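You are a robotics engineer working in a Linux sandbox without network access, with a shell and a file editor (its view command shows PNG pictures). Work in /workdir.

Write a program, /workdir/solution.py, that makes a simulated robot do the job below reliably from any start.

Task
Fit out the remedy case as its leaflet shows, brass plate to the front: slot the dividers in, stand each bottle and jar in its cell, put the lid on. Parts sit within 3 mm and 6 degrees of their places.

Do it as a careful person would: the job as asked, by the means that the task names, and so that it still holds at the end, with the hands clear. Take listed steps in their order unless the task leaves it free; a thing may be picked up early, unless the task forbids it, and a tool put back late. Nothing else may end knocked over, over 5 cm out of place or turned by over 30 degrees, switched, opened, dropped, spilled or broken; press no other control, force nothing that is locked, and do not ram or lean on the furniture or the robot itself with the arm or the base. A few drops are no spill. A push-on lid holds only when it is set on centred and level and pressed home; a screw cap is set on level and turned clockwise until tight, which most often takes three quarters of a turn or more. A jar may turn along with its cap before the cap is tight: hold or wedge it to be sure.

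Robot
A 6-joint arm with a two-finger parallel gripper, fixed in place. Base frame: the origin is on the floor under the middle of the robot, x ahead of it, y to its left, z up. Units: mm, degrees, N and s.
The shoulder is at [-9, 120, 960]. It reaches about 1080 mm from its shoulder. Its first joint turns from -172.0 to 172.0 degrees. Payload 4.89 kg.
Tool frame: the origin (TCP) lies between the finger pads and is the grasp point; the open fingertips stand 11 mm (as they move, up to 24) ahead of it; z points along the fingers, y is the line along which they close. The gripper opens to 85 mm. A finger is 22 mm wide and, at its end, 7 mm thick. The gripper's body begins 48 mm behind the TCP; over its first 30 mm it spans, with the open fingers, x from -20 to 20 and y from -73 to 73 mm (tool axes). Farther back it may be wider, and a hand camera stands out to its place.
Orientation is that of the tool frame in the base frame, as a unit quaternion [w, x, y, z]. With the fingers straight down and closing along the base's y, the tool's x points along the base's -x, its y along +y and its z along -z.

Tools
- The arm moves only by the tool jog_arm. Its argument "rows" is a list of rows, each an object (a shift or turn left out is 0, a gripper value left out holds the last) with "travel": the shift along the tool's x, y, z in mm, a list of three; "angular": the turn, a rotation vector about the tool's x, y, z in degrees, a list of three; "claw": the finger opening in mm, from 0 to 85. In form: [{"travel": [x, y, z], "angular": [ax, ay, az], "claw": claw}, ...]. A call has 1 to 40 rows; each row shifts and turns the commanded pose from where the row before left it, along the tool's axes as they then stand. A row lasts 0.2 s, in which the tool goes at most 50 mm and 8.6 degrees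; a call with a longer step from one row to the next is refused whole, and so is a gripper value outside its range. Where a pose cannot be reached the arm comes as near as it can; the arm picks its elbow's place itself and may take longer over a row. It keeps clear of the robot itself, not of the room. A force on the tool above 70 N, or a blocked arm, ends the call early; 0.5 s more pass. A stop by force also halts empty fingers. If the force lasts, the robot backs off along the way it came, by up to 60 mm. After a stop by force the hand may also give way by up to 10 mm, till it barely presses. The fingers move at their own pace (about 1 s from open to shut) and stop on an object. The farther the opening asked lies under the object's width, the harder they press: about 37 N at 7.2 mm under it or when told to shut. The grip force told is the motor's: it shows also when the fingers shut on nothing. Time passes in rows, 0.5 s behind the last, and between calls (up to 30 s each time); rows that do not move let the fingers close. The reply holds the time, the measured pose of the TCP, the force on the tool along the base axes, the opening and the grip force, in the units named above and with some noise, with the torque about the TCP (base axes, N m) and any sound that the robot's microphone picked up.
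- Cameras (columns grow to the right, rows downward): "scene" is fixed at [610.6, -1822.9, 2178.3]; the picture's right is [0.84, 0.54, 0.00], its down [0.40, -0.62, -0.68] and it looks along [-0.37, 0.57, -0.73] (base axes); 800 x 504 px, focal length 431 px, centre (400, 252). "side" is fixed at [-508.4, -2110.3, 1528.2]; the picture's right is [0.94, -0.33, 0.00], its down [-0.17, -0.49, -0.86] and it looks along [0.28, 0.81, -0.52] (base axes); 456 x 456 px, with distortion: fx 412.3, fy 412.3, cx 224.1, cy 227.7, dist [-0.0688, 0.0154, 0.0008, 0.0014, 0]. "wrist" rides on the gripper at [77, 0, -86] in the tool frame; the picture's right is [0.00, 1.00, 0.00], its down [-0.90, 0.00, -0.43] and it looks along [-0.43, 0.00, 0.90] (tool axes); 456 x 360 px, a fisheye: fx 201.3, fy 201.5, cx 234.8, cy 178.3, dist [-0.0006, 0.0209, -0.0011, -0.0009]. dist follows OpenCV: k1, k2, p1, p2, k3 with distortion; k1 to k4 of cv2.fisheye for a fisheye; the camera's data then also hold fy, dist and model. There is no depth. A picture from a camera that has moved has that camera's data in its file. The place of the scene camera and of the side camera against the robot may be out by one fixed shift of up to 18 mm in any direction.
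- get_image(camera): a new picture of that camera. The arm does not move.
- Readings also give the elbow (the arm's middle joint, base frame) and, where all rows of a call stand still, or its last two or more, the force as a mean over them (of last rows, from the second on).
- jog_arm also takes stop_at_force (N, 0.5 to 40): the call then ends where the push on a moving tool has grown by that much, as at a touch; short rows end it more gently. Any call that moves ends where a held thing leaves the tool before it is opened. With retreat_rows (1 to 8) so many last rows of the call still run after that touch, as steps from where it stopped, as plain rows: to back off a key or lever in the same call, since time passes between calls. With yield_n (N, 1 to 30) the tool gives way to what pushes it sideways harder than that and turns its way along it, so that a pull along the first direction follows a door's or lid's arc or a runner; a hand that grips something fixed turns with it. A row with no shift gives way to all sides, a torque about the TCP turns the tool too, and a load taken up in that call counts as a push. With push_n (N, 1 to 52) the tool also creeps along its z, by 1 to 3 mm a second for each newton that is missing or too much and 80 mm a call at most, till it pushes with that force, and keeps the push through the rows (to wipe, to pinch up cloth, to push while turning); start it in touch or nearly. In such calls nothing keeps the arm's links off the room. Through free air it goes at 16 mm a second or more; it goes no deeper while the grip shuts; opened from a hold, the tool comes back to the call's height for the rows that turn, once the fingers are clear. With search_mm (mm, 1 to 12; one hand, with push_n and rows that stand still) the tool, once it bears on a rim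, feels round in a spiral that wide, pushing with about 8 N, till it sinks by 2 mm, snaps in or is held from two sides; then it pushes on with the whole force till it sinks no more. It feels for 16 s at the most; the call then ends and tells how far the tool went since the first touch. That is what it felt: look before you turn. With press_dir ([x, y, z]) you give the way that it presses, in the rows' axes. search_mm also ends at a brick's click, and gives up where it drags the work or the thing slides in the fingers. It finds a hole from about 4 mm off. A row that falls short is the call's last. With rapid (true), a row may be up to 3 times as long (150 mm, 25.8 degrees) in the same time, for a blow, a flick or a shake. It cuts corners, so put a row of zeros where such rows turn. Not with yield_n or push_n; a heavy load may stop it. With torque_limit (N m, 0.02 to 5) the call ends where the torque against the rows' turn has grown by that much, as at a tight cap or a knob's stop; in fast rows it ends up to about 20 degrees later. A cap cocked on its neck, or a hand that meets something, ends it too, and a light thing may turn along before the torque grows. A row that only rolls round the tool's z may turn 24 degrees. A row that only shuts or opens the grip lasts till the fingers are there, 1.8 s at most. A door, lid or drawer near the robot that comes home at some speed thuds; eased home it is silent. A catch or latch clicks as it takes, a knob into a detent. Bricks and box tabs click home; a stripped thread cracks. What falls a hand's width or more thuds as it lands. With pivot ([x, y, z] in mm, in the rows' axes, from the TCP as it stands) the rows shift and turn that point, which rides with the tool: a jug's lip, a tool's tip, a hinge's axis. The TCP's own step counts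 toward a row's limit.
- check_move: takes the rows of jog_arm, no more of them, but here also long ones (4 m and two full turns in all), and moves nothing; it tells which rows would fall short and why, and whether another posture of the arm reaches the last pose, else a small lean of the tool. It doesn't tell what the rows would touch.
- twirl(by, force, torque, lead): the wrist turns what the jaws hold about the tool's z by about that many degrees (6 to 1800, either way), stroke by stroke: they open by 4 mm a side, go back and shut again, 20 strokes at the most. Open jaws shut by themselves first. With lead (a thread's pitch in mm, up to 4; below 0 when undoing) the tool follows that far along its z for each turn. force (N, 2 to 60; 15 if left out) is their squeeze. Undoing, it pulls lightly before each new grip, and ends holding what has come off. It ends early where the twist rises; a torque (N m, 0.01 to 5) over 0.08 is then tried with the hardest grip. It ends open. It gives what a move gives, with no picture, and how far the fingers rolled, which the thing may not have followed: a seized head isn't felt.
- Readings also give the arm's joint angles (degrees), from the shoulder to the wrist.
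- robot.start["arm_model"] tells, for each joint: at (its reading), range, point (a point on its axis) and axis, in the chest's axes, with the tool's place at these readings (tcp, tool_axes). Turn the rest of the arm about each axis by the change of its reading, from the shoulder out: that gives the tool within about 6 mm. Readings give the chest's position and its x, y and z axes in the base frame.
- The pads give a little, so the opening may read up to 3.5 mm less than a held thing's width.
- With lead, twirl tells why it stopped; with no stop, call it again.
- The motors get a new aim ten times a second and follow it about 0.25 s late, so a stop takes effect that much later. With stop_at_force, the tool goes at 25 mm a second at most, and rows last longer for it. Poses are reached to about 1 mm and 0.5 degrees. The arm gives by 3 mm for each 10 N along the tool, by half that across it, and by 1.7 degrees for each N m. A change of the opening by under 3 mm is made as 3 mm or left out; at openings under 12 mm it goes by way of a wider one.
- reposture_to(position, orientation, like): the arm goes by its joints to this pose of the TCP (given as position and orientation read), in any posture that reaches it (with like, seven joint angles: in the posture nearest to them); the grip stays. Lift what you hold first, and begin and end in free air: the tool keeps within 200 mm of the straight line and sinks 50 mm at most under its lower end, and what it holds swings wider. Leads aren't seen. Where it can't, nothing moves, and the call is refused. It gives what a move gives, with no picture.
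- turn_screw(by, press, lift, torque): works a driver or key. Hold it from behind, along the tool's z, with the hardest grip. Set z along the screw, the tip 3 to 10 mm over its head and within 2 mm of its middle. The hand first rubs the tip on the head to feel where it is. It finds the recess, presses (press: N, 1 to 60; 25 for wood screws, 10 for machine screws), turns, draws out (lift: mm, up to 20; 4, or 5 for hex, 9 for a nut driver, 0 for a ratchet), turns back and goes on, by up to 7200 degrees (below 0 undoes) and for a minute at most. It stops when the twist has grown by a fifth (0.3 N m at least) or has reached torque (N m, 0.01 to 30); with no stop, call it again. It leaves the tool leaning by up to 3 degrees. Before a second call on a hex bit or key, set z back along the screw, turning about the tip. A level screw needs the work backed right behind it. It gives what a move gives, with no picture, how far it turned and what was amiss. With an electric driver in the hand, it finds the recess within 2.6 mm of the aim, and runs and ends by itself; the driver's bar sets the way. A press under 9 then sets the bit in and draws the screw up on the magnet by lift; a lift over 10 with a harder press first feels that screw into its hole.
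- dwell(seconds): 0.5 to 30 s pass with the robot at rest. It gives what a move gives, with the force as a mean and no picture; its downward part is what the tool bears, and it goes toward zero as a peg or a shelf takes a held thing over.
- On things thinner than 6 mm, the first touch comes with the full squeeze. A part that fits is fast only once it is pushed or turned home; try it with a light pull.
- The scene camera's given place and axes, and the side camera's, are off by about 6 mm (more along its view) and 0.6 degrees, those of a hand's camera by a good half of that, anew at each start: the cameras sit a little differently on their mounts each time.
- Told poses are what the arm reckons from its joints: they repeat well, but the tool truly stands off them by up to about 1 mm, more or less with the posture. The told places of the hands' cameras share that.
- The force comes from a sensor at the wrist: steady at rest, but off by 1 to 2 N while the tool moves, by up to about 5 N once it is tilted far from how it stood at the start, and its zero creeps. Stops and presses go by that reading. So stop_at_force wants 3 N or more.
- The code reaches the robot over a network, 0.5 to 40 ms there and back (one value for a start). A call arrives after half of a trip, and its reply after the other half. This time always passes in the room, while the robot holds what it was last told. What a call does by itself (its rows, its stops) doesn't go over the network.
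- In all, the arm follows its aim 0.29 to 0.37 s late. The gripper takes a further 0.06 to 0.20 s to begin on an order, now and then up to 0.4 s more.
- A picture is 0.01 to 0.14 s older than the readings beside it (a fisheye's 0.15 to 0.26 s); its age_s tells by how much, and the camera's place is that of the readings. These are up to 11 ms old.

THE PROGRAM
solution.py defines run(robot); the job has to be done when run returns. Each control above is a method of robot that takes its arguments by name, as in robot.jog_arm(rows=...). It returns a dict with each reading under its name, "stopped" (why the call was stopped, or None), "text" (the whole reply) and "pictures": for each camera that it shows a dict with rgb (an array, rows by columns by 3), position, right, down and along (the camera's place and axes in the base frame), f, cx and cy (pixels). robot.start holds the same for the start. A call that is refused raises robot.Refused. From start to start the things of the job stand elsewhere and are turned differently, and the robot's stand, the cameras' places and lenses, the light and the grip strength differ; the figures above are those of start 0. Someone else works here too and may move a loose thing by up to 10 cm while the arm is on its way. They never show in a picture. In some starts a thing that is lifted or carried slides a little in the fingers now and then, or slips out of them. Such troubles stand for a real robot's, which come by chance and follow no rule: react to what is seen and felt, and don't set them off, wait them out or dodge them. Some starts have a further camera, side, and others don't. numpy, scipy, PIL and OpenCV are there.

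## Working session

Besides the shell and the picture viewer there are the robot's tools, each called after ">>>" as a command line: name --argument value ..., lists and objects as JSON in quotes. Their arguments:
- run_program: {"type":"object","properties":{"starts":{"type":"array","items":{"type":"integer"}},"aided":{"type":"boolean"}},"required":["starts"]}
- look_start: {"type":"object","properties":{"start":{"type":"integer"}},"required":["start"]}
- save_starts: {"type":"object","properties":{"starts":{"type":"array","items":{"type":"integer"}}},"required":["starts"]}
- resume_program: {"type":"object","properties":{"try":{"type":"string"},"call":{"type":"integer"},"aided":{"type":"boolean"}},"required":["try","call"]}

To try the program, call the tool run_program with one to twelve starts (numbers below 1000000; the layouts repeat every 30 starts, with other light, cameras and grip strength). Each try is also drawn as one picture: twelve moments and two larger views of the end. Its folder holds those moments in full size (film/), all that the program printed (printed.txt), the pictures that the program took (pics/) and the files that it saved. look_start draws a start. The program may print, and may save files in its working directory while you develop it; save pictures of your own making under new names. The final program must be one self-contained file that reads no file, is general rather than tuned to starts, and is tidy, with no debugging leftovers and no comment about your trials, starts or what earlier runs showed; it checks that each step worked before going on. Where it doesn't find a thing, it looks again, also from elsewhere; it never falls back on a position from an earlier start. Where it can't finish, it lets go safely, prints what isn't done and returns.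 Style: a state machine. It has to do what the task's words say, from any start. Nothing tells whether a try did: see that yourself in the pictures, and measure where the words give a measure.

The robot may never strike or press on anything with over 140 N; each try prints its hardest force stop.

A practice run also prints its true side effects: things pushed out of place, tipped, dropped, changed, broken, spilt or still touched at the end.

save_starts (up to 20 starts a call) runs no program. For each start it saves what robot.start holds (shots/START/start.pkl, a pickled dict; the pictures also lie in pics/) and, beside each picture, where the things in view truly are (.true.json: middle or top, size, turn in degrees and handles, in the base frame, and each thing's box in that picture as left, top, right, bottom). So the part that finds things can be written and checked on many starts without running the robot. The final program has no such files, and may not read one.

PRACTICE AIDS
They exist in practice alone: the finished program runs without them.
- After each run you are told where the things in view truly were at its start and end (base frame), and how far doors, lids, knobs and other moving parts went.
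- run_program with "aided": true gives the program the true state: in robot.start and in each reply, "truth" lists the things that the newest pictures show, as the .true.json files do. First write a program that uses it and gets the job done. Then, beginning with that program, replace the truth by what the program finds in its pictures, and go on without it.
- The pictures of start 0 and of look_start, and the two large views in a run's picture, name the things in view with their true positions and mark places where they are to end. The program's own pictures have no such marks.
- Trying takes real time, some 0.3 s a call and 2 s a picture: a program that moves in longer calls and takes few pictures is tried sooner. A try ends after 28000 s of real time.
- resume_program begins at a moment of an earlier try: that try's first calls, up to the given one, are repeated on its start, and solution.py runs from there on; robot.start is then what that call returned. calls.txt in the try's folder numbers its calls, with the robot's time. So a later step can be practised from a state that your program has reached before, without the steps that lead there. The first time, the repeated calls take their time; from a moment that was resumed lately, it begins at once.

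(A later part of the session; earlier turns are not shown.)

```bash
cd /workdir/src; cat g_job.py
```

```text
# -------------------------------------------------------------------------------------- state machine

WORK_AREA = frame((700, 100, 750))      # about the middle of the table's part that the arm reaches
MOST_SETBACKS, MOST_HUNTS = 10, 16      # for one part


class Job:
    """Each state is a method that does one step, checks it and gives the next state."""

    def __init__(self, robot):
        self.arm = Arm(robot)
        self.parts = all_parts()
        self.part = self.parts[0]
        self.case = None
        self.rim = None
        self.before = []        # views of the ground from before a divider was picked up
        self.grip = None        # pose of the tool in the part's frame
        self.held = None        # pose of the held part in the tool frame
        self.bend = 0.0         # how far the way up from the grip bends toward the robot
        self.misses = 0         # how often the held part has not gone in
        self.seat_gap = 0.0     # how far above its seat the part was let go

    def run(self):
        state = self.find_case
        while state:
            try:
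                state = state()
            except (Trouble, self.arm.robot.Refused) as trouble:
                state = self.after_trouble(state, trouble)

    def after_trouble(self, state, trouble):
        print(f'{self.part.name}: {trouble}')
        self.part.setbacks += 1
        if state == self.give_up:
            return self.report
        if isinstance(trouble, Dropped):
            self.hold(None)
        if self.part.setbacks > MOST_SETBACKS:
            return self.give_up
        if self.rim is None:
            return self.find_case
        if state == self.survey and self.part.setbacks < 4:
            return self.survey
        if self.held is not None:
            return self.put_down
        if isinstance(self.part, Divider):
            return self.start_over
        return {Missing: self.search, Stuck: self.take_out}.get(type(trouble), self.start_over)

    # ---- the case

    def find_case(self):
        """Find the case by its dots, and look at them from six sides to learn how the camera sits on the hand."""
        arm = self.arm
        for x, y in ((0, 0), (0, 300), (0, -300), (-200, 0)):
            view = arm.look(carry(WORK_AREA, (x - 80, y, 0)), 470.0, 0.0, opening=85.0)
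            guess, match = find_dots(view, WORK_AREA @ frame((x, y, 0)), (300, 480))
            if match > 0.6:
                break
        else:
            raise Missing('the case is not to be seen')
        views, poses = [], []
        for distance, yaw, tilt, roll in ((260, 0, 0, 0), (220, 0, -18, 0), (200, 0, 18, 0), (205, 90, 0, 0),
                                          (230, 0, 0, 20), (205, -90, 0, 0)):
            arm.table = origin(guess)[2] + (0 if poses else 10)
            view = arm.look(carry(guess, CASE_FLOOR * Z), distance, heading(guess) + yaw, tilt, roll)
            pose, _ = find_dots(view, guess, (40, 40))
            correction, share = fit([view], pose, lambda eye: DOTS, None, (4, 4, 12, 0, 0, 4))
            if share > 0.55:
                views.append(view)
                poses.append(pose @ correction)
                guess = poses[0]
        if len(views) < 5 or max(gap(pose, guess) for pose in poses) > 20:
            raise Missing('the dots in the case are not clear')
        self.case, arm.correction = calibrate(views, poses)
        arm.table = origin(self.case)[2]
        self.rim = Rim(self.views_of_case(CASE_SHOULDER, 185.0), self.case)
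        return self.survey

    def views_of_case(self, height, distance):
        return [self.arm.look(carry(self.case, (-5, y, height)), distance, heading(self.case)) for y in (70, -70)]

    def watch_case(self):
        """Measure the case, which is loose, from above both ends. Gives the two views."""
        for _ in range(4):
            views = self.views_of_case(CASE_SHOULDER, 185.0)
            correction, share = fit(views, self.case, CASE_OUTLINE, BRIGHTER, (6, 6, 0, 0, 0, 3))
            match, pose = max((self.rim.find(views, guess) for guess in (self.case, self.case @ correction)), key=first)
            if match < 0.55 and share < 0.45:
                share, pose = find_box(self.views_of_case(0.0, 380.0), CASE_HALF, CASE_SHOULDER, BRIGHTER, self.case,
                                       (110, 110), range(-45, 46, 3))
                self.case = pose if share > 0.3 else self.case
                continue
            before, self.case = self.case, pose if match >= 0.55 else self.case @ correction
            if gap(before, self.case) < 4.0:
                return views
        raise Trouble('the case is not to be seen')

    # ---- finding a part

    def survey(self):
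        """Look over all the parts."""
        self.survey_lid(wide=False)
        self.survey_vessels(wide=False)
        self.survey_racks(wide=False)
        return self.next_part

    def next_part(self):
        waiting = [part for part in self.parts if not part.done]
        if not waiting:
            return self.report
        self.part, self.before = waiting[0], []
        return self.search if self.part.pose is None else self.look_at_part()

    def start_over(self):
        """Free the hand and look again where the part was."""
        self.arm.grip(max(self.arm.opening, self.part.width + 8))
        self.arm.rise()
        in_doubt = self.part.pose is None or self.part.setbacks % 3 == 0 and not self.before
        return self.search if in_doubt else self.look_at_part()

    def look_at_part(self):
        """The state that looks at this kind of part, once its place is roughly known."""
        if isinstance(self.part, Divider):
            return self.hunt if self.before else self.record
        return self.locate

    def search(self):
        """Look over the part's usual place, and more widely if it is not there."""
        survey = {Vessel: self.survey_vessels, Lid: self.survey_lid}.get(type(self.part), self.survey_racks)
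        self.arm.rise()
        self.part.pose = None
        for wide in (False, True):
            survey(wide)
            if self.part.pose is not None:
                return self.look_at_part()
        raise Missing('it is not to be seen')

    def views_round(self, x, y, height):
        """Three views of a place beside the case, from other spots after each setback."""
        turn = frame((min(x, 20), y, 0), yaw=20 * self.part.setbacks)
        return [self.arm.look(carry(self.case @ turn, spot), height, heading(self.case))
                for spot in ((-35, -70, 0), (40, 0, 0), (-35, 70, 0))]

    def survey_racks(self, wide):
        dividers = [part for part in self.parts if isinstance(part, Divider) and not part.done]
        for rack in dict.fromkeys(part.rack for part in dividers):
            rack.pose = self.find_rack(rack, wide)
        for part in dividers:
            part.pose = None if part.rack.pose is None else part.rack.pose @ part.slot

    def find_rack(self, rack, wide):
        around = self.case @ frame(rack.usual)
        views = [self.arm.look(carry(around, (x, y, 0)), 360.0 if wide else 250.0, heading(self.case) + yaw)
                 for x, y, yaw in ((0, -60, -90), (-30, 0, 0 if rack.usual[0] < 80 else -90), (0, 60, -90))]
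        share, pose = find_box(views, rack.half, rack.height, BLUER, around, (130, 130) if wide else (25, 25),
                               range(-45, 46, 3) if wide else range(-9, 10, 3))
        return pose if share > 0.3 else None

    def survey_vessels(self, wide):
        """Find all bottles and jars that stand beside the case, and tell them apart by their colours."""
        waiting = [part for part in self.parts if isinstance(part, Vessel) and not part.done]
        places = [(-60, -255), (-70, 260)]
        if wide:
            places += [(-190, -255), (80, -255), (-60, -430), (-130, 0), (110, 0), (-190, 260), (80, 260), (-70, 430)]
        found = []
        for x, y in places:
            views = self.views_round(x, y, 310.0)
            for guess, _ in scan(views, circle(79.5 * Z, 10.2, 24), None, self.case @ frame((x, y, 0)), (135, 170),
                                 cell=1.5, count=16):
                correction, share = max((fit(views, guess, shape.outline, None, (5, 5, 0, 0, 0, 0))
                                         for shape in (BOTTLE, JAR)), key=lambda each: each[1])
                colours = vessel_colours(views, guess @ correction)
                costs = [colour_miss(colours, part.colours) + 0.5 * max(0.0, 0.55 - share) for part in waiting]
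                if np.any(abs(carry(inv(self.case), origin(guess))[:2]) > CASE_HALF):
                    found.append((np.array(costs), guess @ correction))
        distinct = []
        for costs, pose in sorted(found, key=lambda each: each[0].min()):
            if all(gap(pose, other) > 25 for _, other in distinct):
                distinct.append((costs, pose))
        costs = np.minimum([costs for costs, _ in distinct], 0.2)
        for place, number in zip(*linear_sum_assignment(costs)):
            waiting[number].pose = distinct[place][1] if costs[place, number] < 0.2 else None

    def survey_lid(self, wide):
        lid = self.parts[-1]
        for x, y in [(90, -255)] + wide * [(-80, -255), (60, -420), (-130, 0), (-80, 260)]:
            lid.pose = find_lid(self.views_round(x, y, 340.0), self.case @ frame((x, y, 0)), (120, 120))
            if lid.pose is not None:
                break

    def locate(self):
        """Measure a loose part from close by, go over it, and make sure that it is still there."""
        views = [self.part.look(self.arm)]
        self.measure(views)
        self.go_over()
        views.append(self.arm.picture())
        self.measure(views[1:])
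        self.measure(views)
        return self.pick

    def record(self):
        """Picture the ground between the case and the racks, so that a divider that falls there shows as a change."""
        self.before = [self.arm.look(carry(self.case, (x, y, 0)), 300.0, heading(self.case), tilt, opening=20.0)
                       for x, y, tilt in ((-20, -60, -10), (-30, 40, 12), (15, 150, -10), (30, 260, 12))]
        return self.approach

    def approach(self):
        self.go_over()
        return self.pick

    def go_over(self):
        """Choose a grip that is in reach, and go over it."""
        arm, part = self.arm, self.part
        others = [other.pose for other in self.parts
                  if isinstance(other, Vessel) and other is not part and other.pose is not None]
        for part.pose, self.grip in part.grips(others):
            way = self.way_to(part.pose @ self.grip)
            if way:
                break
        else:
            raise Trouble('it is out of reach')
        arm.move(*way, opening=part.approach_opening)
        if arm.move(self.over(part.pose @ self.grip), step=5.0, touch=6.0, rest=1):
            raise Missing('something is in the way over it')

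    def measure(self, views):
        pose = self.part.measure(views)
        if pose is None:
            raise Missing('it is not where it was')
        self.part.pose = pose

    def over(self, tool):
        """A gripping pose, raised till the fingertips are over the part."""
        return raised(tool, self.part.top(self.part.pose)[2] + 10 - carry(tool, HAND_CORNERS)[:, 2].min())

    def lift(self, tool):
        """The way up from a gripping pose. At the edge of the reach, it bends toward the robot once the part is free."""
        top = raised(tool, self.arm.table + HEADROOM - origin(self.part.pose)[2])
        return raised(tool, 30.0), drawn_back(top, self.bend)

    def way_to(self, tool):
        """A way to the place over a gripping pose, if that and the lift from it are in reach with a little to spare."""
        farther = drawn_back(tool, -3.0)
        for self.bend in (0.0, 15.0)[:1 + isinstance(self.part, Divider)]:
            way = self.arm.route(self.over(tool), farther, *self.lift(farther))
            if way:
                return way
        return None

    # ---- moving a part

    def hold(self, held):
        """Note how the part sits in the hand, or that it has left it."""
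        if held is None and self.held is not None:
            self.part.pose = self.arm.pose @ self.held
        self.held, self.part.left_at, self.arm.headroom = held, None, HEADROOM
        self.arm.load = np.zeros((0, 3)) if held is None else carry(held, self.part.corners)

    def shut_fingers(self, width, opening):
        """Shut the fingers toward an opening, on something of this width."""
        arm = self.arm
        before = arm.opening
        arm.grip(opening)
        found = arm.opening
        if not width - 2.0 - 0.03 * width < found < width + 2.0:
            arm.grip(before)
            raise Missing(f'the fingers shut to {found:.0f} mm')

    def pick(self):
        arm, part = self.arm, self.part
        tool = part.pose @ self.grip
        arm.move(self.over(tool))
        if arm.move(tool, step=5.0, touch=6.0):
            raise Trouble('the fingers met something on the way down')
        arm.settle(tool)
        free_force = arm.force
        self.shut_fingers(part.width, part.shut)
        self.hold(inv(self.grip))
        arm.ease(free_force)
        part.home, self.misses = arm.aim @ self.held, 0
        if isinstance(part, Divider):
            part.home = self.case @ frame((*FREE_SPOTS[0], 0), heading(part.goal))
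        out, top = self.lift(arm.aim)
        arm.move(out, step=7.5)
        arm.move(top, step=15.0)
        return self.insert

    def seat(self):
        """Where the held part belongs. A vessel is round: it goes in with the hand square to the case."""
        seat = self.case @ self.part.goal
        if isinstance(self.part, Vessel):
            seat = seat @ frame(yaw=-heading(self.grip))
        return seat

    def insert(self):
        """Carry the part over its seat, see how it sits in the fingers, and lower it till it bears."""
        arm, part = self.arm, self.part
        arm.travel(part.show_pose(self.seat()) @ inv(self.held), step=30.0, rest=1)
        if arm.opening < part.width - 2.0:
            raise Dropped('the fingers are empty')
        held = self.held @ part.measure_held(arm.picture(), arm.pose @ self.held)
        shift = ((0, 0), *part.second_tries)[self.misses]
        seat = self.seat() @ frame((*shift, 0))
        arm.travel(seat @ inv(held), step=20.0)
        seat = part.enter(arm, seat, held)
        if seat is not None and arm.move(raised(seat, -12.0) @ inv(held), step=2.5, touch=part.seating_force):
            self.seat_gap = origin(arm.pose @ held)[2] - origin(seat)[2]
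            if self.seat_gap < part.well_in:
                return self.release
        return self.draw_out

    def draw_out(self):
        """The part did not go in: lift it, make sure of the case and of the grip, and try again."""
        arm, part = self.arm, self.part
        print(f'{part.name}: it did not go in')
        arm.move(raised(arm.aim, 20.0), step=4.0)
        arm.rise()
        self.misses += 1
        if self.misses > len(part.second_tries):
            raise Trouble('it does not go in')
        if not isinstance(part, Lid):
            self.watch_case()
        return self.regrip if isinstance(part, Divider) else self.insert

    def set_down(self):
        """Lower the held part at its place beside the case, till it bears."""
        arm, tool = self.arm, self.part.home @ inv(self.held)
        arm.rise()
        arm.travel(tool, step=30.0, turn=6.0)
        if not arm.move(raised(tool, 15.0), step=5.0, touch=5.0):
            arm.move(raised(tool, -12.0), step=2.0, touch=4.0)

    def regrip(self):
        """Stand a divider on the mat between loose fingers, where it settles level, and take hold of it squarely."""
        arm, part = self.arm, self.part
        self.set_down()
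        arm.grip(part.width + 6)
        self.hold(None)
        self.grip = part.deep_grip(*part.grip_choices[0][:2])
        arm.move(part.home @ self.grip, step=2.5, turn=4.0, touch=6.0, rest=1)
        self.shut_fingers(part.width, part.shut)
        self.hold(inv(self.grip))
        arm.rise()
        return self.insert

    def put_down(self):
        """Set the held part down beside the case and let go of it."""
        arm, part = self.arm, self.part
        self.set_down()
        arm.grip(arm.opening + 10)
        self.hold(None)
        part.left_at = part.pose
        arm.keep_over(carry(part.pose, part.corners))
        arm.move(arm.aim @ frame(-STAND_OFF * Z), step=5.0)
        arm.rise()
        return self.look_at_part()

    def release(self):
        arm, part = self.arm, self.part
        arm.grip(part.width + 8)
        self.hold(None)
        arm.keep_over(carry(part.pose, part.corners))
        arm.rise()
        return self.verify

    def verify(self):
        """See that the part sits in its place."""
        arm, part = self.arm, self.part
        if isinstance(part, Lid):
            views = self.views_of_case(CASE_SHOULDER + LID_TOP, 200.0)
        else:
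            views = self.watch_case()
        part.pose = self.case @ part.goal
        part.done = abs(self.seat_gap) < 3.0 and part.seen_seated(views, part.pose)
        return self.next_part if part.done else self.press

    def press(self):
        """Where it is in doubt whether the part is home, press on it lightly and feel how high it stands."""
        arm, part = self.arm, self.part
        heights = []
        for point in part.press_points():
            tool = part.pose @ hand(point, -90 * isinstance(part, Lid)) @ frame(-TIP * Z)
            arm.travel(tool, opening=0.0)
            if not arm.move(raised(tool, -8.0), step=2.5, touch=7.0):
                raise Missing('it is not in its place')
            heights.append(origin(arm.pose)[2] - origin(tool)[2])
            arm.rise()
        part.done = max(heights) < 2.5
        if part.done:
            return self.next_part
        part.pose = raised(part.pose, np.mean(heights))
        raise Stuck('it stands too high')

    def take_out(self):
        """Take a part that has stuck out of the case again."""
        self.arm.travel(self.part.pose @ self.grip, opening=self.part.approach_opening)
        return self.pick

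    # ---- a divider astray

    def others(self):
        return [part for part in self.parts if part is not self.part and part.pose is not None]

    def measure_ground(self):
        """If the case has moved, the mat may have slid with all that stands on it."""
        case = self.case
        self.watch_case()
        if norm(difference(case, self.case) * (1, 1, 1, 0, 0, 4)) > 1.5:
            for rack in {part.rack for part in self.parts if isinstance(part, Divider)}:
                pose = self.find_rack(rack, wide=False)
                rack.pose = rack.pose if pose is None else pose
            for part in self.others():
                if part.done or isinstance(part, Divider):
                    part.pose = self.case @ part.goal if part.done else part.rack.pose @ part.slot
        return self.ground()

    def ground(self):
        dividers = [part for part in self.parts if isinstance(part, Divider) and part.rack.pose is not None]
        return Ground.round_case(self.case, dividers, self.others())

    def hunt(self):
        """Find the divider by what has changed, and see from four sides how it lies."""
        arm, part, after, found = self.arm, self.part, [], [(0.15, None)]
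        part.hunts += 1
        if part.hunts > MOST_HUNTS:
            return self.give_up
        ground = self.measure_ground()
        for view in self.before:
            arm.travel(view.tool, opening=20.0, rest=1)
            after.append(arm.picture())
        hunt = Hunt(part, [other for other in self.others() if isinstance(other, Divider)], ground, self.before, after)
        yaw = heading(self.case) + (0, 30, -30, 0)[len(part.tried) % 4]
        for place in hunt.places():
            if max(found, key=first)[0] < 0.45:
                found.append(hunt.refine(place, [arm.look(place, 215.0, yaw, tilt, roll)
                                                 for tilt, roll in ((24, 0), (0, 24), (-16, 0), (0, -24))]))
        pose = max(found, key=first)[1]
        part.tried.append(part.pose if pose is None else pose)
        if pose is None:
            raise Missing('it is not to be seen')
        part.pose = bedded(part, pose, ground)
        arm.keep_over(carry(part.pose, part.corners))
        return self.fetch

    def come_up(self, hold, short):
        """Go to a hold on the divider, to so far short of it."""
        arm, pose = self.arm, self.part.pose
        tool = pose @ hold.tool @ frame(-short * Z)
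        arm.travel(hold.before(pose), opening=hold.opening)
        if arm.move(hold.before(pose), step=5.0, touch=6.0) or arm.move(tool, step=2.5, touch=5.0):
            tool = arm.aim @ frame(-3.0 * Z)
            if norm(difference(tool, pose @ hold.tool)[:3]) > 13.0:
                raise Trouble('the fingers met something on the way to it')
            arm.move(tool)
        arm.settle(tool)

    def fetch(self):
        """Take hold of the divider so that it can be set down upright, or else in a way that is easier to go on from."""
        arm, part, ground = self.arm, self.part, self.ground()
        for stances in part.stances():
            plan = plan_move(arm, ground, part, all_holds(part.half_length), [self.case @ stance for stance in stances])
            if plan:
                break
        else:
            return self.drag
        part.pose, hold, part.home = plan
        self.come_up(hold, 0.0 if hold.by_faces else 7.0)
        if not hold.by_faces and arm.move(part.pose @ hold.tool @ frame(6.0 * Z), step=0.6, touch=4.0, rest=2):
            arm.move(arm.aim @ frame(-1.0 * Z))
        self.shut_fingers(hold.width, max(hold.width - 9.0, 0.0))
        self.hold(inv(arm.pose) @ part.pose)
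        part.tried, self.misses = [], 0
        arm.move(raised(arm.aim, 30.0), step=5.0)
        return self.regrip if hold.by_faces and min(part.pose[2, 2], part.home[2, 2]) > 0.9 else self.put_down

    def drag(self):
        """There is no room to take hold of the divider: slide it under the fingertips to where there is."""
        arm, part = self.arm, self.part
        plan = plan_drag(arm, self.ground(), part)
        if plan is None:
            raise Trouble('the fingers cannot get at it')
        part.pose, hold, goal = plan
        self.come_up(hold, 9.0)
        if not arm.move(part.pose @ hold.tool @ frame(12.0 * Z), step=1.0, touch=4.0, rest=2):
            raise Missing('it is not under the fingers')
        arm.move(arm.aim @ frame(2.0 * Z), rest=2)
        arm.move(goal @ inv(part.pose) @ arm.aim, step=2.0, turn=2.0, touch=12.0)
        arm.move(arm.aim @ frame(-10.0 * Z))
        arm.rise()
        part.pose, part.tried = goal, part.tried[:-1]
        return self.hunt

    # ---- the end

    def give_up(self):
        if self.held is not None:
            self.put_down()
        self.arm.rise()
        return self.report

    def report(self):
        waiting = [part.name for part in self.parts if not part.done]
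        print('Not done: ' + ', '.join(waiting) if waiting else 'The case is fitted out and its lid is on.')


def run(robot):
    Job(robot).run()
```

```bash
cd /workdir/src; cat x_dev.py x_drop.py rec.py summ.py ed.py lib.py t_f3.py t_show.py; ls ../runs | tail -30
```

```text
# ---- dev harness
import pickle, time
np.set_printoptions(precision=1, suppress=True, linewidth=200)
LAST={}; LOG=[]; DEV={'job':None,'state':'','truth':None,'lines':[]}
def say(*a): DEV['lines'].append(' '.join(str(x) for x in a))
def _things(t): return (t['things'] if isinstance(t,dict) else t) or []
def _picture(self):
    d=self.robot.get_image(camera='wrist'); j=DEV['job']; DEV['truth']=d.get('truth')
    LOG.append(dict(tag=DEV['state']+' '+j.part.name,p=self.pose[:3,3],R=self.pose[:3,:3],pic=d['pictures']['wrist'],opening=self.opening,truth=d.get('truth'),fix=self.correction,case=j.case,held=j.held,part=j.part.pose))
    for t in _things(d.get('truth')):
        if 'short div' in t['name']: continue
        old=LAST.get(t['name']); LAST[t['name']]=np.array(t['centre'])
        if old is not None and norm(old-t['centre'])>9 and not (j.part.name.split()[0] in t['name'] and DEV['state'] not in('locate','search')): say('  ! MOVED',t['name'],old,LAST[t['name']]-old)
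    return View(d['pictures']['wrist'],self.pose,self.correction)
Arm.picture=_picture
_note=Arm.note
def _n(self,reply): _note(self,reply); DEV['reply']=reply
Arm.note=_n
_move=Arm.move
def _m(self,*way,**k):
    try: r=_move(self,*way,**k)
    except Trouble as e:
        j=DEV['job']; say('  !',type(e).__name__,'t',DEV['reply']['clock'],'in',DEV['state'],'from pick',(self.pose[:3,3]-(j.part.pose@j.grip)[:3,3]) if j.part.pose is not None and j.grip is not None else '',str(e)[:60]); raise
    if k.get('touch') and not r and DEV['state'] in('insert','regrip','press') and (norm(DEV['reply']['ft_force'])>4 or norm(self.pose[:3,3]-way[-1][:3,3])>2): say('   NOTOUCH',k.get('touch'),self.pose[:3,3]-way[-1][:3,3],np.array(DEV['reply']['ft_force']))
    if r: say('   touch',k.get('touch'),'short of aim',(self.pose[:3,3]-way[-1][:3,3]),'F',np.array(DEV['reply']['ft_force']))
    return r
Arm.move=_m
def truth_of(part,pose):
    if DEV['truth'] is None or pose is None: return ''
    key=part.name.split()[0]; c=carry(pose,part.height/2*Z)
    ts=[t for t in _things(DEV['truth']) if key in t['name']]
    if not ts: return 'unseen'
    t=min(ts,key=lambda t:norm(np.array(t['centre'])-c))
    return f"true {(np.array(t['centre'])-c)@pose[:3,:3]} tilt {t['tilt']}"
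_fit=fit
def fit(views,poses,outline,contrast,spread,**k):
    c,q=_fit(views,poses,outline,contrast,spread,**k)
    if DEV['state'] not in('search','find_case','survey'):
        j=DEV['job']; iscase=outline is CASE_OUTLINE
        say('   fit','#%d'%(len(LOG)-1),'case' if iscase else '',difference(np.eye(4),c),'%.2f'%q,'' if iscase else truth_of(j.part,np.broadcast_to(poses,(len(views),4,4))[-1]@c))
    return c,q
_cm=colour_miss
def colour_miss(a,b):
    r=_cm(a,b)
    if DEV['state'] not in('search','survey'): DEV['lines'][-1]+=' col %.2f'%r
    return r
_rf=Rim.find
def _rim(self,views,guess):
    q,p=_rf(self,views,guess); say('   rim %.2f'%q,difference(DEV['job'].case,p)[[0,1,5]]); return q,p
Rim.find=_rim
_ease=Arm.ease
def _e(self,f):
    a=self.aim; p=(self.force-f)@self.pose[:3,:3]; _ease(self,f)
    if abs(p).max()>1.2: say('   ease',p,'moved %.1f'%difference(a,self.aim)[1],(self.force-f)@self.pose[:3,:3])
Arm.ease=_e
_refine=Hunt.refine
def _r(self,*v):
    q,p=_refine(self,*v); say('   refine #%d %.2f'%(len(LOG)-4,q),truth_of(self.divider,p)); return q,p
Hunt.refine=_r
_pm=plan_move
def plan_move(arm,*a):
    r=_pm(arm,*a)
    if r:
        pose,hold,s=r; c=inv(DEV['job'].case)@s
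        say('   plan w',hold.width,hold.opening,'at',np.rint(carry(hold.tool,tip(hold.opening)*Z)),'cost %.1f lean %.0f %.0f twist %.0f %.0f'%(hold.cost,lean(pose@hold.tool),lean(s@hold.tool),twist(pose@hold.tool),twist(s@hold.tool)),'to',np.rint(carry(c,20*Z)),'up %.1f'%c[2,2])
    return r
SNAP=[]
def _plain(o): return {k:v for k,v in vars(o).items() if v is None or isinstance(v,(int,float,np.ndarray,bool,np.bool_,np.floating))}
def snap(j,name):
    SNAP.append(dict(state=name,clock=DEV['reply']['clock'],job=_plain(j),arm=_plain(j.arm),n=j.parts.index(j.part),parts=[_plain(p) for p in j.parts],racks=[j.parts[0].rack.pose,j.parts[4].rack.pose],rim=None if j.rim is None else j.rim.pattern))
def restore(j,s):
    vars(j).update(s['job']); a=dict(s['arm']); a.pop('pose'); a.pop('opening'); vars(j.arm).update(a); j.part=j.parts[s['n']]
    if norm(difference(j.arm.aim,j.arm.pose))>2: j.arm.aim=j.arm.pose
    for p,d in zip(j.parts,s['parts']): vars(p).update({k:v for k,v in d.items() if k in('pose','home','done','setbacks')})
    j.parts[0].rack.pose,j.parts[4].rack.pose=s['racks']
    j.rim=Rim.__new__(Rim); j.rim.flatten=lambda *a: s['rim']; Rim.__init__(j.rim,None,None); del j.rim.flatten
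_at=Job.after_trouble
def _a(self,state,t): say('  ! trouble',str(t)[:120]); return _at(self,state,t)
Job.after_trouble=_a
RESUME=None
def _wrap(name):
    f=getattr(Job,name)
    def g(self):
        DEV['job']=self; DEV['state']=name; say(name,self.part.name,'t',DEV['reply']['clock']); snap(self,name)
        r=f(self)
        if name=='find_case': say('  case',self.case[:3,3],heading(self.case),self.arm.correction)
        if name in('search','survey'): say('  ',' '.join(p.name[:5]+truth_of(p,p.pose)[4:].split('tilt')[0].replace('  ',' ') for p in self.parts if p.pose is not None and not p.done and (name=='survey' or type(p) is type(self.part))))
        if name in('locate','approach'): say('   grip',self.grip[:3,3],'tilt %.0f'%np.degrees(np.arccos(-self.grip[2,2])))
        if name=='verify' and self.part.name in('linden jar','lid') and DEV['truth']: say('  FINAL',' | '.join(p.name[:5]+truth_of(p,self.case@p.goal)[4:].replace('  ',' ') for p in self.parts if p.done))
        if name=='hunt': say('   found',np.rint(carry(inv(self.case)@self.part.pose,20*Z)),'normal %.0f up %.0f'%tuple(np.degrees(np.arccos(np.clip([abs(self.part.pose[2,1]),self.part.pose[2,2]],-1,1)))),truth_of(self.part,self.part.pose))
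        if name=='fetch': say('   opening',self.arm.opening)
        if name=='insert': say('   gap %.1f'%self.seat_gap)
        return r
    setattr(Job,name,g)
for _s in [n for n in 'find_case survey record approach start_over search locate pick insert draw_out regrip release verify put_down give_up press take_out hunt fetch drag'.split()]:
    if hasattr(Job,_s): _wrap(_s)
def run(robot):
    try:
        j=Job(robot); DEV['job']=j
        if RESUME: RESUME(j)
        j.run()
    finally:
        pickle.dump(LOG,open('log.pkl','wb')); pickle.dump(SNAP,open('snap.pkl','wb')); open('dev.txt','w').write('\n'.join(DEV['lines'])+'\n')
# ---- harness: my own drops, to practise the recovery
KINDS=['rack','rack','rackroll','wayroll','way','case','none','none','none']
_ins=Job.insert; DONE=set()
def _insert(j):
    arm,part=j.arm,j.part
    if part.name in DONE: return _ins(j)
    DONE.add(part.name); rng=np.random.default_rng(int(abs(j.case[0,3]*1000))%100000+len(DONE))
    kind=rng.choice(KINDS if isinstance(part,ShortDivider) else ['rack','rackroll','rackroll','wayroll'])
    if kind=='none': return _ins(j)
    home=part.rack.pose@part.slot; roll=rng.choice([-1,1])*rng.uniform(10,20)*('roll' in kind)
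    if 'rack' in kind: pose=drawn_back(home,rng.uniform(0,10))@frame((rng.uniform(-3,3),rng.uniform(-3,3),rng.uniform(35,90)),rng.uniform(-2,2),rng.uniform(-8,8),roll)
    elif 'way' in kind: pose=home@nudge(difference(home,j.seat())*rng.uniform(.1,.6))@frame(pitch=rng.uniform(-10,10),roll=roll)
    else: pose=j.seat()@frame((rng.uniform(-3,15),rng.uniform(-4,15),0),0,rng.uniform(-10,10))
    try:
        arm.travel(pose@j.grip)
        if 'rack' in kind: arm.move(pose@j.grip,step=10)
    except Trouble as e: say('harness',e)
    say('DROP',kind); arm.grip(30.0); arm.move(arm.aim,rest=4)
    raise Dropped('harness')
Job.insert=_insert
Job.report=lambda j: print([p.name for p in j.parts[:5] if not p.done])
_np=Job.next_part
Job.next_part=lambda j: j.report if j.parts[4].done else _np(j)
import sys,glob,re
for f in sorted(glob.glob(f'/workdir/runs/{sys.argv[1]}*/dev.txt')):
    print('==',f.split('/')[3]); o=''
    for l in open(f).read().split('\n'):
        l=re.sub(r'\[ +','[',re.sub(' +',' ',l)).replace('. ',' ').replace('.]',']').strip()
        if l.startswith('DROP'): print(o); o=l+' '+name
        elif l.startswith(('found','plan')): o+='\n   '+l
        elif l.startswith('refine'): o+=' '+' '.join(l.split()[1:3])
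        elif l.startswith('!') and 'harness' not in l and not ('MOVED long' in l): o+='\n   '+l[:110]
        elif l.split()[:1] and l.split()[0] in('draw_out','release','give_up','press','search'): o+=' >'+l.split()[0]+'@'+l.split()[-1]
        elif l.startswith('pick'): name=l[5:]
    print(o)
import sys,glob,re
import numpy as np
def nums(s): return np.array([float(x) for x in s.split()])
for f in sorted(glob.glob(f'/workdir/runs/{sys.argv[1]}_start*/dev.txt'),key=lambda f:int(f.split('start')[1].split('/')[0])):
    L=open(f).read().split('\n'); print('==',f.split('/')[3],'end t',[l for l in L if ' t ' in l and l[0]!=' '][-1].split(' t ')[-1])
    st=''
    for i,l in enumerate(L):
        if l and l[0]!=' ':
            st=l
            if l.split()[0] not in ('find_case','search','locate','pick','insert','release','verify','inspect','retreat'): print(' ',i+1,l,'<-',' '.join(L[i-2].split()[:9]) if l.startswith('draw_out') else '')
        elif 'NOTOUCH' in l: print(' ',i+1,st,l)
        elif l.startswith('   rim') and L[i-1].startswith('   rim') and max(float(l.split()[1]),float(L[i-1].split()[1]))<0.65: print(' ',i+1,st,L[i-1],l)
        elif l.startswith('  !'): print(' ',i+1,st,l)
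        elif 'fit #' in l:
            m=re.search(r'true \[(.*?)\] tilt (\d+)',l); q=float(re.search(r'\] (-?\d\.\d\d)',l).group(1))
            c=nums(re.search(r'\[(.*?)\]',l).group(1))
            bad=q<0.38 or (m and (30>abs(nums(m.group(1))[:2]).max()>2.7 or int(m.group(2))>2)) or ('case' in l and (abs(c).max()>3))
            if st.startswith('insert') and (abs(c[:3]).max()>4 or abs(c[3:]).max()>3.5): bad=True
            if bad: print(' ',i+1,st.split(' t ')[0],re.sub(' +',' ',l))
        elif 'FINAL' in l:
            bad=[p for p in l.split('|') if 'true' not in p and '[' in p and (30>abs(nums(re.search(r'\[(.*?)\]',p).group(1))).max()>2.6 or int(p.split('tilt')[1])>2)]
            if bad: print('  FINAL',bad)
def sub(p,*pairs):
    s=open(p).read()
    for a,b in pairs:
        assert a in s,(p,a)
        s=s.replace(a,b)
    open(p,'w').write(s)
def between(p,a,b,new):
    s=open(p).read(); i=s.index(a); j=s.index(b,i) if b else len(s); open(p,'w').write(s[:i]+new+s[j:])
import pickle,glob,time,os
for f in sorted(glob.glob('/workdir/src/[a-g]_*.py')): exec(compile(open(f).read(),f,'exec'))
np.set_printoptions(precision=2,suppress=True,linewidth=200)
STARTS=(0,1,3,5,6,7,8,9,10,11,13)
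def load(run): return pickle.load(open(f'/workdir/runs/{run}/log.pkl','rb'))
def things(t): return t['things'] if isinstance(t,dict) else t
def V(e,fix=None):
    T=np.eye(4); T[:3,:3]=e['R']; T[:3,3]=e['p']
    return View(e['pic'],T,e['fix'] if fix is None else fix)
def casepose(e): return frame(e['note'][0],e['note'][1])
def save(name,rgb): cv2.imwrite(f'/workdir/v/{name}.png',np.ascontiguousarray(np.clip(rgb,0,255).astype(np.uint8)[...,::-1]))
def grid(ims,cols):
    ims=list(ims); h=max(i.shape[0] for i in ims); w=max(i.shape[1] for i in ims)
    ims=[np.pad(i,((0,h-i.shape[0]),(0,w-i.shape[1]),(0,0))) for i in ims]
    while len(ims)%cols: ims.append(ims[0]*0)
    return np.vstack([np.hstack(ims[i:i+cols]) for i in range(0,len(ims),cols)])
def draw(v,pose,outline,k=3,box=None,text=None):
    e=outline(carry(inv(pose),origin(v.pose))) if callable(outline) else outline
    uv=v.project(carry(pose,e.points))
    im=cv2.resize(v.rgb-16,None,fx=k,fy=k,interpolation=cv2.INTER_CUBIC)
    for p in uv: cv2.circle(im,tuple(np.rint((p+.5)*k-.5).astype(int).tolist()),1,(0,255,255),-1)
    if box:
        c=(uv.min(0)+uv.max(0))/2; x0,y0=np.maximum(0,(c-np.array(box)/2)*k).astype(int); im=im[y0:y0+int(box[1]*k),x0:x0+int(box[0]*k)].copy()
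    im=np.clip(im,0,255).astype(np.uint8)
    if text: cv2.putText(im,text,(3,14),0,0.45,(255,255,0),1)
    return im
def drop(i): return pickle.load(open(f'/workdir/dev/drop{i}.pkl','rb'))
import functools
@functools.lru_cache(2)
def hunts(run):
    """Replays: one entry for each hunt state of a run."""
    L=load(run); S=[s for s in pickle.load(open(f'/workdir/runs/{run}/snap.pkl','rb')) if s['state']=='hunt']; out=[]; rec=[]; i=0
    while i<len(L):
        e=L[i]
        if e['tag'].startswith('record'): rec=L[i:i+4]; i+=4; continue
        same=lambda a,b: norm((a['p']-b['p'])[:2])<4 and abs(a['R']-b['R']).max()<0.03
        if e['tag'].startswith('hunt') and same(e,rec[0]):
            j=i+4
            while j<len(L) and L[j]['tag'].startswith('hunt') and not same(L[j],rec[0]): j+=1
            j=i+min((j-i)//4*4,12)
            s=S[len(out)]; out.append(dict(run=run,i=i,name=e['tag'][5:],snap=s,case=s['job']['case'],record=rec,after=L[i:i+4],closes=[L[k:k+4] for k in range(i+4,j,4)])); i=j
        else: i+=1
    return out
def scene(d):
    S=d['snap']; case=d['case']; parts=all_parts(); n=[p.name for p in parts].index(d['name'])
    parts[0].rack.pose,parts[4].rack.pose=S['racks']
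    for p,q in zip(parts,S['parts']): p.pose=q['pose']; p.done=q['done']; p.setbacks=q['setbacks']
    others=[p for k,p in enumerate(parts) if (k>n or p.done) and k!=n and p.pose is not None]
    return parts[n],[p.pose for p in others],Ground.round_case(case,parts[:5],others)
def true_err(P,h,es):
    ts=[t for e in es for t in things(e['truth']) if ('short' if h<50 else 'long') in t['name']]
    t=min(ts,key=lambda t:norm(carry(P,20*Z)-t['centre'])); z=block(P,(h,1.5),40)[:,2]
    return np.r_[carry(P,20*Z)-t['centre'],z.min()-t['foot_top_z'][0],z.max()-t['foot_top_z'][1]]
import sys
exec(open('t_mine.py').read().split("if __name__")[0])
class A:
    def route(self,*w): return twist(w[2])<150
def plan(i):
    d,part,others,G=setup(i); P,q,e=pickle.load(open(key(i).replace('pool','found'),'rb')); part.pose=bedded(part,P,G); t0=time.time(); c=d['case']
    for k,st in enumerate(part.stances()):
        r=plan_move(A(),G,part,all_holds(part.half_length),[c@s for s in st])
        if r: break
    else: k='drag'; r=plan_drag(A(),G,part)
    o=[str(i)[-9:],d['name'][:1],np.rint(carry(inv(c)@part.pose,20*Z)).astype(int),'n%.0f'%np.degrees(np.arccos(abs(part.pose[2,1]))),'kind',k]
    if r:
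        pose,hold,s=r; o+=['w',hold.width,np.rint(carry(hold.tool,tip(hold.opening)*Z)).astype(int),'c%.1f l%.0f %.0f t%.0f %.0f'%(hold.cost,lean(pose@hold.tool),lean(s@hold.tool),twist(pose@hold.tool),twist(s@hold.tool))]
    if k=='drag' and r: o+=[np.rint(difference(pose,s)).astype(int)]
    return k,d['name'][:1],' '.join(map(str,o)).replace('  ',' ')
from multiprocessing import Pool
from collections import Counter
r=Pool(2).map(plan,cases(),1); print(Counter((a,b) for a,b,_ in r))
for k,n,s in r:
    if k not in (0,1) or n=='l': print(s)
exec(open('lib.py').read())
import sys
ims=[]
for a in sys.argv[1:]:
    run,k,*w=a.split(':'); d=hunts(run)[int(k)]; i=int(w[0]) if w else 0
    o,n=V(d['record'][i]),V(d['after'][i]); c=np.repeat(change_map(o,n,777)[...,None]*255,3,2)
    for im in (n.rgb-16,c): ims.append(cv2.resize(im[:220,70:400],None,fx=1.2,fy=1.2))
    for e in d['closes'][0][1:3]:
        im=e['pic']['rgb'][10:186,105:365]; im=cv2.resize(im,None,fx=1.5,fy=1.5,interpolation=cv2.INTER_CUBIC).copy(); cv2.putText(im,a,(3,14),0,0.45,(255,255,0),1); ims.append(im)
save('a',grid(ims,4))
018_start93
018_start95
018_start97
018_start98
019_start100
019_start101
019_start102
019_start103
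020_start100
021_start100
021_start102
021_start105
021_start106
021_start94
021_start99
022_start120
022_start125
022_start130
023_start100
023_start101
023_start105
023_start90
023_start92
023_start97
024_start103
024_start108
024_start109
024_start92
024_start96
024_start99
```

```bash
cd /workdir/src; for s in 103 109 96; do python rec.py 024_start$s | cut -c1-170 | head -50; done
```

```text
== 024_start103

DROP rack short divider 1 t 73.7 #34 0.60
   found [37 166 13] normal 31 up 121 true [1.3 -1.9 1.3] tilt 120
   plan w 81.0 85.0 at [-0 -1 10] cost 3.2 lean 16 15 twist 76 15 to [-100 -40 8] up 0.0
   ! trouble the fingers shut to 73 mm #44 0.51
   found [20 142 1] normal 0 up 90 true [0.5 -0.1 1 ] tilt 90
   plan w 0.0 0.0 at [0 2 20] cost 0.0 lean 0 0 twist 10 23 to [41 142 1] up 0.0 #54 0.52
   found [20 143 1] normal 0 up 90 true [0.5 -0.1 0.9] tilt 90
   plan w 0.0 0.0 at [0 2 20] cost 0.0 lean 0 0 twist 9 22 to [41 143 1] up 0.0 #64 0.50
   found [19 142 2] normal 0 up 90 true [0.9 -0.1 0.8] tilt 90
   plan w 0.0 0.0 at [0 2 20] cost 0.0 lean 0 0 twist 70 82 to [39 142 2] up 0.0 #74 0.50
   found [19 141 2] normal 0 up 90 true [1 -0.1 -0.1] tilt 90
   plan w 0.0 0.0 at [0 2 20] cost 0.0 lean 0 0 twist 70 83 to [40 141 2] up 0.0 #84 0.51
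   found [20 142 1] normal 0 up 90 true [-0.1 -0.1 0.5] tilt 90
   plan w 0.0 0.0 at [0 2 20] cost 0.0 lean 0 0 twist 67 80 to [41 142 1] up 0.0 #94 0.50
   found [20 141 1] normal 0 up 90 true [-0.3 0.1 -0 ] tilt 90
   plan w 0.0 0.0 at [0 -2 20] cost 2.0 lean 20 20 twist 143 143 to [41 141 1] up -0.0 #104 0.51
   found [20 141 2] normal 0 up 90 true [-0.1 0.1 0.4] tilt 90
   plan w 0.0 0.0 at [0 -2 20] cost 0.0 lean 0 0 twist 69 68 to [41 141 2] up 0.0 #114 0.50
   found [21 141 1] normal 0 up 90 true [-0.2 -0.1 0.1] tilt 90
   plan w 0.0 0.0 at [0 2 20] cost 2.0 lean 20 20 twist 143 143 to [42 141 1] up -0.0 #124 0.51
   found [20 141 1] normal 0 up 90 true [1 -0.1 0.4] tilt 90
   plan w 0.0 0.0 at [0 2 20] cost 2.0 lean 20 20 twist 143 143 to [41 141 1] up -0.0 #134 0.51
   found [20 141 1] normal 0 up 90 true [-1.3 0.1 0.4] tilt 90
   plan w 0.0 0.0 at [0 -2 20] cost 2.0 lean 20 20 twist 142 142 to [41 141 1] up -0.0 #144 0.49
   found [20 142 1] normal 0 up 90 true [-1 0.1 1 ] tilt 90
   plan w 0.0 0.0 at [0 -2 20] cost 0.0 lean 0 0 twist 67 80 to [41 142 1] up -0.0 #154 0.53
   found [20 142 2] normal 0 up 90 true [0.8 -0.1 1 ] tilt 90
   plan w 0.0 0.0 at [0 2 20] cost 0.0 lean 0 0 twist 10 22 to [41 142 2] up 0.0 #164 0.49
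   found [20 141 2] normal 0 up 90 true [-1 0.1 0.1] tilt 90
   plan w 0.0 0.0 at [0 -2 20] cost 2.0 lean 20 20 twist 143 143 to [41 141 2] up -0.0 #174 0.46
   found [21 142 1] normal 0 up 90 true [-0 -0.1 0.5] tilt 90
   plan w 0.0 0.0 at [0 2 20] cost 2.0 lean 20 20 twist 143 131 to [42 142 1] up 0.0 #184 0.49
   found [21 142 1] normal 0 up 90 true [0.4 -0.1 0.3] tilt 90
   plan w 0.0 0.0 at [0 2 20] cost 0.0 lean 0 0 twist 68 68 to [41 142 1] up -0.0
   found [41 142 1] normal 0 up 90 true [-20.3 -0.1 -1.8] tilt 90 >give_up@1136.7
== 024_start109

DROP wayroll short divider 1 t 80.2 #34 0.40 #38 0.36
   found [21 134 2] normal 0 up 90 true [-0.1 0.4 1.5] tilt 90
   plan w 0.0 36.0 at [0 2 20] cost -1.6 lean 20 20 twist 45 46 to [42 134 2] up 0.0 #48 0.39
   found [22 134 2] normal 0 up 90 true [0.4 0.4 1.8] tilt 90
   plan w 0.0 36.0 at [0 2 20] cost -1.6 lean 20 20 twist 46 47 to [43 134 2] up 0.0 #58 0.38 #62 0.41
   found [24 135 1] normal 0 up 90 true [0.5 0.4 2.4] tilt 90
   plan w 0.0 36.0 at [0 2 20] cost -3.6 lean 0 0 twist 74 74 to [44 135 1] up 0.0 #72 0.39
   found [24 134 2] normal 0 up 90 true [0.7 0.4 1.6] tilt 90
   plan w 0.0 36.0 at [0 2 20] cost -3.6 lean 0 0 twist 73 73 to [45 134 2] up 0.0 #82 0.40
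   found [24 134 2] normal 0 up 90 true [0.7 0.4 1.5] tilt 90
   plan w 0.0 36.0 at [0 2 20] cost -3.6 lean 0 0 twist 74 75 to [44 134 2] up 0.0 #92 0.40 #96 0.44
   found [24 134 1] normal 0 up 90 true [0.4 0.4 1.6] tilt 90
   plan w 0.0 36.0 at [0 2 20] cost -3.6 lean 0 0 twist 74 75 to [45 134 1] up 0.0 #106 0.38 #110 0.43
   found [24 134 1] normal 0 up 90 true [-0.1 0.4 1.5] tilt 90
   plan w 0.0 36.0 at [0 2 20] cost -3.6 lean 0 0 twist 74 74 to [45 134 1] up -0.0 #126 0.39
   found [24 134 1] normal 0 up 90 true [-0.3 0.4 1 ] tilt 90
   plan w 0.0 36.0 at [0 2 20] cost -3.6 lean 0 0 twist 74 74 to [44 134 1] up 0.0 #136 0.39 #140 0.42
   found [25 134 1] normal 0 up 90 true [-0.3 0.4 2 ] tilt 90
   plan w 0.0 36.0 at [0 2 20] cost -3.6 lean 0 0 twist 74 74 to [45 134 1] up 0.0 #150 0.37
   found [24 134 2] normal 0 up 90 true [-0 0.4 1.6] tilt 90
   plan w 0.0 36.0 at [0 2 20] cost -3.6 lean 0 0 twist 73 74 to [45 134 2] up 0.0 #160 0.41 #164 0.42
   found [25 133 2] normal 0 up 90 true [-0.4 0.4 0.9] tilt 90
   plan w 0.0 36.0 at [0 2 20] cost -1.6 lean 20 20 twist 48 47 to [25 154 2] up 0.0 #174 0.38
   found [24 136 2] normal 0 up 90 true [0.8 0.4 1.4] tilt 90
   plan w 0.0 36.0 at [0 2 20] cost -3.6 lean 0 0 twist 72 59 to [24 136 2] up 0.0 #184 0.41 #188 0.43
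   found [24 135 1] normal 0 up 90 true [0.3 0.4 0.7] tilt 90
   plan w 0.0 36.0 at [0 2 20] cost -1.6 lean 20 20 twist 49 48 to [24 156 1] up 0.0 #198 0.40 #202 0.42
   found [25 137 2] normal 0 up 90 true [0 0.4 1.8] tilt 90
   plan w 0.0 36.0 at [0 2 20] cost -3.6 lean 0 0 twist 74 87 to [25 137 2] up 0.0 #212 0.41 #216 0.42
   found [25 136 1] normal 0 up 90 true [0.1 0.4 1.2] tilt 90
   plan w 0.0 36.0 at [0 2 20] cost -3.6 lean 0 0 twist 75 74 to [25 156 1] up 0.0 #226 0.39
   found [24 137 2] normal 0 up 90 true [0.9 0.4 1.9] tilt 90
   plan w 0.0 36.0 at [0 2 20] cost -1.6 lean 20 20 twist 47 59 to [24 137 2] up 0.0
   found [24 137 2] normal 0 up 90 true [0.4 0.4 2.1] tilt 90 >give_up@1372.5
== 024_start96
 >release@113.9
DROP way short divider 2 t 132.2 #41 0.59
   found [22 149 1] normal 0 up 90 true [0.5 -0.4 -0.1] tilt 90
   plan w 0.0 36.0 at [0 2 20] cost -3.6 lean 0 0 twist 74 74 to [42 149 1] up 0.0 #51 0.56
   found [22 149 2] normal 0 up 90 true [0.3 0.4 -0 ] tilt 90
   plan w 0.0 16.0 at [0 -2 20] cost -1.6 lean 0 0 twist 73 86 to [22 149 2] up 0.0 #61 0.60
   found [22 148 1] normal 0 up 90 true [-0.7 -0.4 0.4] tilt 90
   plan w 0.0 16.0 at [0 2 20] cost -1.6 lean 0 0 twist 14 14 to [42 148 1] up 0.0 #71 0.56
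   found [21 148 1] normal 0 up 90 true [-0.3 -0.4 0.2] tilt 90
   plan w 0.0 16.0 at [0 2 20] cost -1.6 lean 0 0 twist 14 13 to [42 148 1] up 0.0 #81 0.55
   found [21 149 2] normal 0 up 90 true [-0.1 -0.4 -0.1] tilt 90
   plan w 0.0 36.0 at [0 2 20] cost -3.6 lean 0 0 twist 75 74 to [41 149 2] up 0.0 #91 0.58
   found [22 149 2] normal 0 up 90 true [-0.2 -0.4 -0 ] tilt 90
   plan w 0.0 16.0 at [0 2 20] cost -1.6 lean 0 0 twist 13 13 to [43 149 2] up 0.0 #101 0.58
   found [22 148 1] normal 0 up 90 true [-0.4 0.4 0.4] tilt 90
   plan w 0.0 16.0 at [0 -2 20] cost -1.6 lean 0 0 twist 14 14 to [43 148 1] up 0.0 #111 0.60
   found [22 149 1] normal 0 up 90 true [0.1 -0.4 0.1] tilt 90
   plan w 0.0 36.0 at [0 2 20] cost -3.6 lean 0 0 twist 75 74 to [43 149 1] up 0.0 #121 0.57
   found [22 149 2] normal 0 up 90 true [-0.4 0.4 -0.8] tilt 90
   plan w 0.0 16.0 at [0 -2 20] cost -1.6 lean 0 0 twist 14 14 to [43 149 2] up 0.0 #131 0.55
   found [22 149 2] normal 0 up 90 true [-0.6 -0.4 -0.5] tilt 90
   plan w 0.0 36.0 at [0 2 20] cost -3.6 lean 0 0 twist 75 74 to [43 149 2] up 0.0 #141 0.57
   found [22 149 1] normal 0 up 90 true [-0.3 -0.4 -0.6] tilt 90
   plan w 0.0 36.0 at [0 2 20] cost -3.6 lean 0 0 twist 75 74 to [43 149 1] up 0.0 #151 0.57
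   found [23 149 1] normal 0 up 90 true [-0.4 -0.4 -0.6] tilt 90
   plan w 0.0 36.0 at [0 2 20] cost -3.6 lean 0 0 twist 74 74 to [44 149 1] up 0.0 #161 0.58
   found [22 149 2] normal 0 up 90 true [0.1 -0.4 -0.5] tilt 90
   plan w 0.0 36.0 at [0 2 20] cost -3.6 lean 0 0 twist 75 74 to [43 149 2] up 0.0 #171 0.59
   found [22 149 1] normal 0 up 90 true [-0.1 -0.4 -0.9] tilt 90
   plan w 0.0 36.0 at [0 2 20] cost -3.6 lean 0 0 twist 75 74 to [43 149 1] up 0.0 #181 0.59
   found [23 148 1] normal 0 up 90 true [0.2 -0.4 -0.3] tilt 90
   plan w 0.0 16.0 at [0 2 20] cost -1.6 lean 0 0 twist 14 14 to [44 148 1] up 0.0 #191 0.57
   found [23 149 2] normal 0 up 90 true [0.2 -0.4 -0.7] tilt 90
   plan w 0.0 16.0 at [0 2 20] cost -1.6 lean 0 0 twist 14 13 to [43 149 2] up 0.0
   found [43 149 2] normal 0 up 90 true [21 -0.4 -0.1] tilt 90 >give_up@1164.0
```

```bash
cd /workdir/runs; for s in 103 109 96; do echo == $s; grep -A6 '^drag' 024_start$s/dev.txt | grep -v 'fit\|rim' | cut -c1-150| head -22; done; cat 024_start103/calls.txt | sed -n 1,5p
```

```text
== 103
drag short divider 1 t 177.3
   plan w 0.0 0.0 at [ 0.  2. 20.] cost 0.0 lean 0 0 twist 10 23 to [ 41. 142.   1.] up 0.0
   touch 4.0 short of aim [-0.3 -0.1 11.9] F [0.  0.3 1.6]
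hunt short divider 1 t 212.8
--
drag short divider 1 t 239.9
   plan w 0.0 0.0 at [ 0.  2. 20.] cost 0.0 lean 0 0 twist 9 22 to [ 41. 143.   1.] up 0.0
   touch 4.0 short of aim [-0.2  0.2 12.1] F [ 0.3 -0.4  0.4]
hunt short divider 1 t 280.8
--
drag short divider 1 t 306.3
   plan w 0.0 0.0 at [ 0.  2. 20.] cost 0.0 lean 0 0 twist 70 82 to [ 39. 142.   2.] up 0.0
   touch 4.0 short of aim [ 0.5  0.2 11.8] F [0.6 0.  0.6]
hunt short divider 1 t 343.5
--
drag short divider 1 t 371.1
   plan w 0.0 0.0 at [ 0.  2. 20.] cost 0.0 lean 0 0 twist 70 83 to [ 40. 141.   2.] up 0.0
   touch 4.0 short of aim [-0.9 -0.2 12. ] F [-0.4 -0.1  0.9]
hunt short divider 1 t 409.9
--
drag short divider 1 t 437.7
   plan w 0.0 0.0 at [ 0.  2. 20.] cost 0.0 lean 0 0 twist 67 80 to [ 41. 142.   1.] up 0.0
== 109
drag short divider 1 t 147.8
   plan w 0.0 36.0 at [ 0.  2. 20.] cost -1.6 lean 20 20 twist 45 46 to [ 42. 134.   2.] up 0.0
   touch 4.0 short of aim [ 3.8  3.9 15.4] F [-0.3  0.2  1.3]
hunt short divider 1 t 187.2
--
drag short divider 1 t 214.4
   plan w 0.0 36.0 at [ 0.  2. 20.] cost -1.6 lean 20 20 twist 46 47 to [ 43. 134.   2.] up 0.0
   touch 4.0 short of aim [ 3.6  4.3 15.5] F [ 0.1 -0.3  1.2]
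hunt short divider 1 t 252.0
--
drag short divider 1 t 302.9
   plan w 0.0 36.0 at [ 0.  2. 20.] cost -3.6 lean 0 0 twist 74 74 to [ 44. 135.   1.] up 0.0
   touch 4.0 short of aim [-0.5 -0.3 12.9] F [ 0.5 -0.7  0.6]
hunt short divider 1 t 342.5
--
drag short divider 1 t 370.2
   plan w 0.0 36.0 at [ 0.  2. 20.] cost -3.6 lean 0 0 twist 73 73 to [ 45. 134.   2.] up 0.0
   touch 4.0 short of aim [ 0.3  0.1 12.6] F [1.3 0.1 1.3]
hunt short divider 1 t 409.3
--
drag short divider 1 t 437.5
   plan w 0.0 36.0 at [ 0.  2. 20.] cost -3.6 lean 0 0 twist 74 75 to [ 44. 134.   2.] up 0.0
== 96
drag short divider 2 t 173.4
   plan w 0.0 36.0 at [ 0.  2. 20.] cost -3.6 lean 0 0 twist 74 74 to [ 42. 149.   1.] up 0.0
   touch 4.0 short of aim [ 0.1 -0.1 12. ] F [0.  0.3 1. ]
hunt short divider 2 t 211.7
--
drag short divider 2 t 238.0
   plan w 0.0 16.0 at [ 0. -2. 20.] cost -1.6 lean 0 0 twist 73 86 to [ 22. 149.   2.] up 0.0
   touch 4.0 short of aim [ 0.5  0.3 12.2] F [0.  0.1 0.8]
hunt short divider 2 t 273.9
--
drag short divider 2 t 301.8
   plan w 0.0 16.0 at [ 0.  2. 20.] cost -1.6 lean 0 0 twist 14 14 to [ 42. 148.   1.] up 0.0
   touch 4.0 short of aim [-0.   0.  12.1] F [-0.1  0.6  0.5]
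hunt short divider 2 t 339.7
--
drag short divider 2 t 365.3
   plan w 0.0 16.0 at [ 0.  2. 20.] cost -1.6 lean 0 0 twist 14 13 to [ 42. 148.   1.] up 0.0
   touch 4.0 short of aim [ 0.5 -0.3 12. ] F [0.  0.2 1. ]
hunt short divider 2 t 402.3
--
drag short divider 2 t 430.3
   plan w 0.0 36.0 at [ 0.  2. 20.] cost -3.6 lean 0 0 twist 75 74 to [ 41. 149.   2.] up 0.0
1 0.0 s check_move
2 1.6 s jog_arm
3 1.6 s get_image
4 2.7 s check_move
5 5.1 s jog_arm
```

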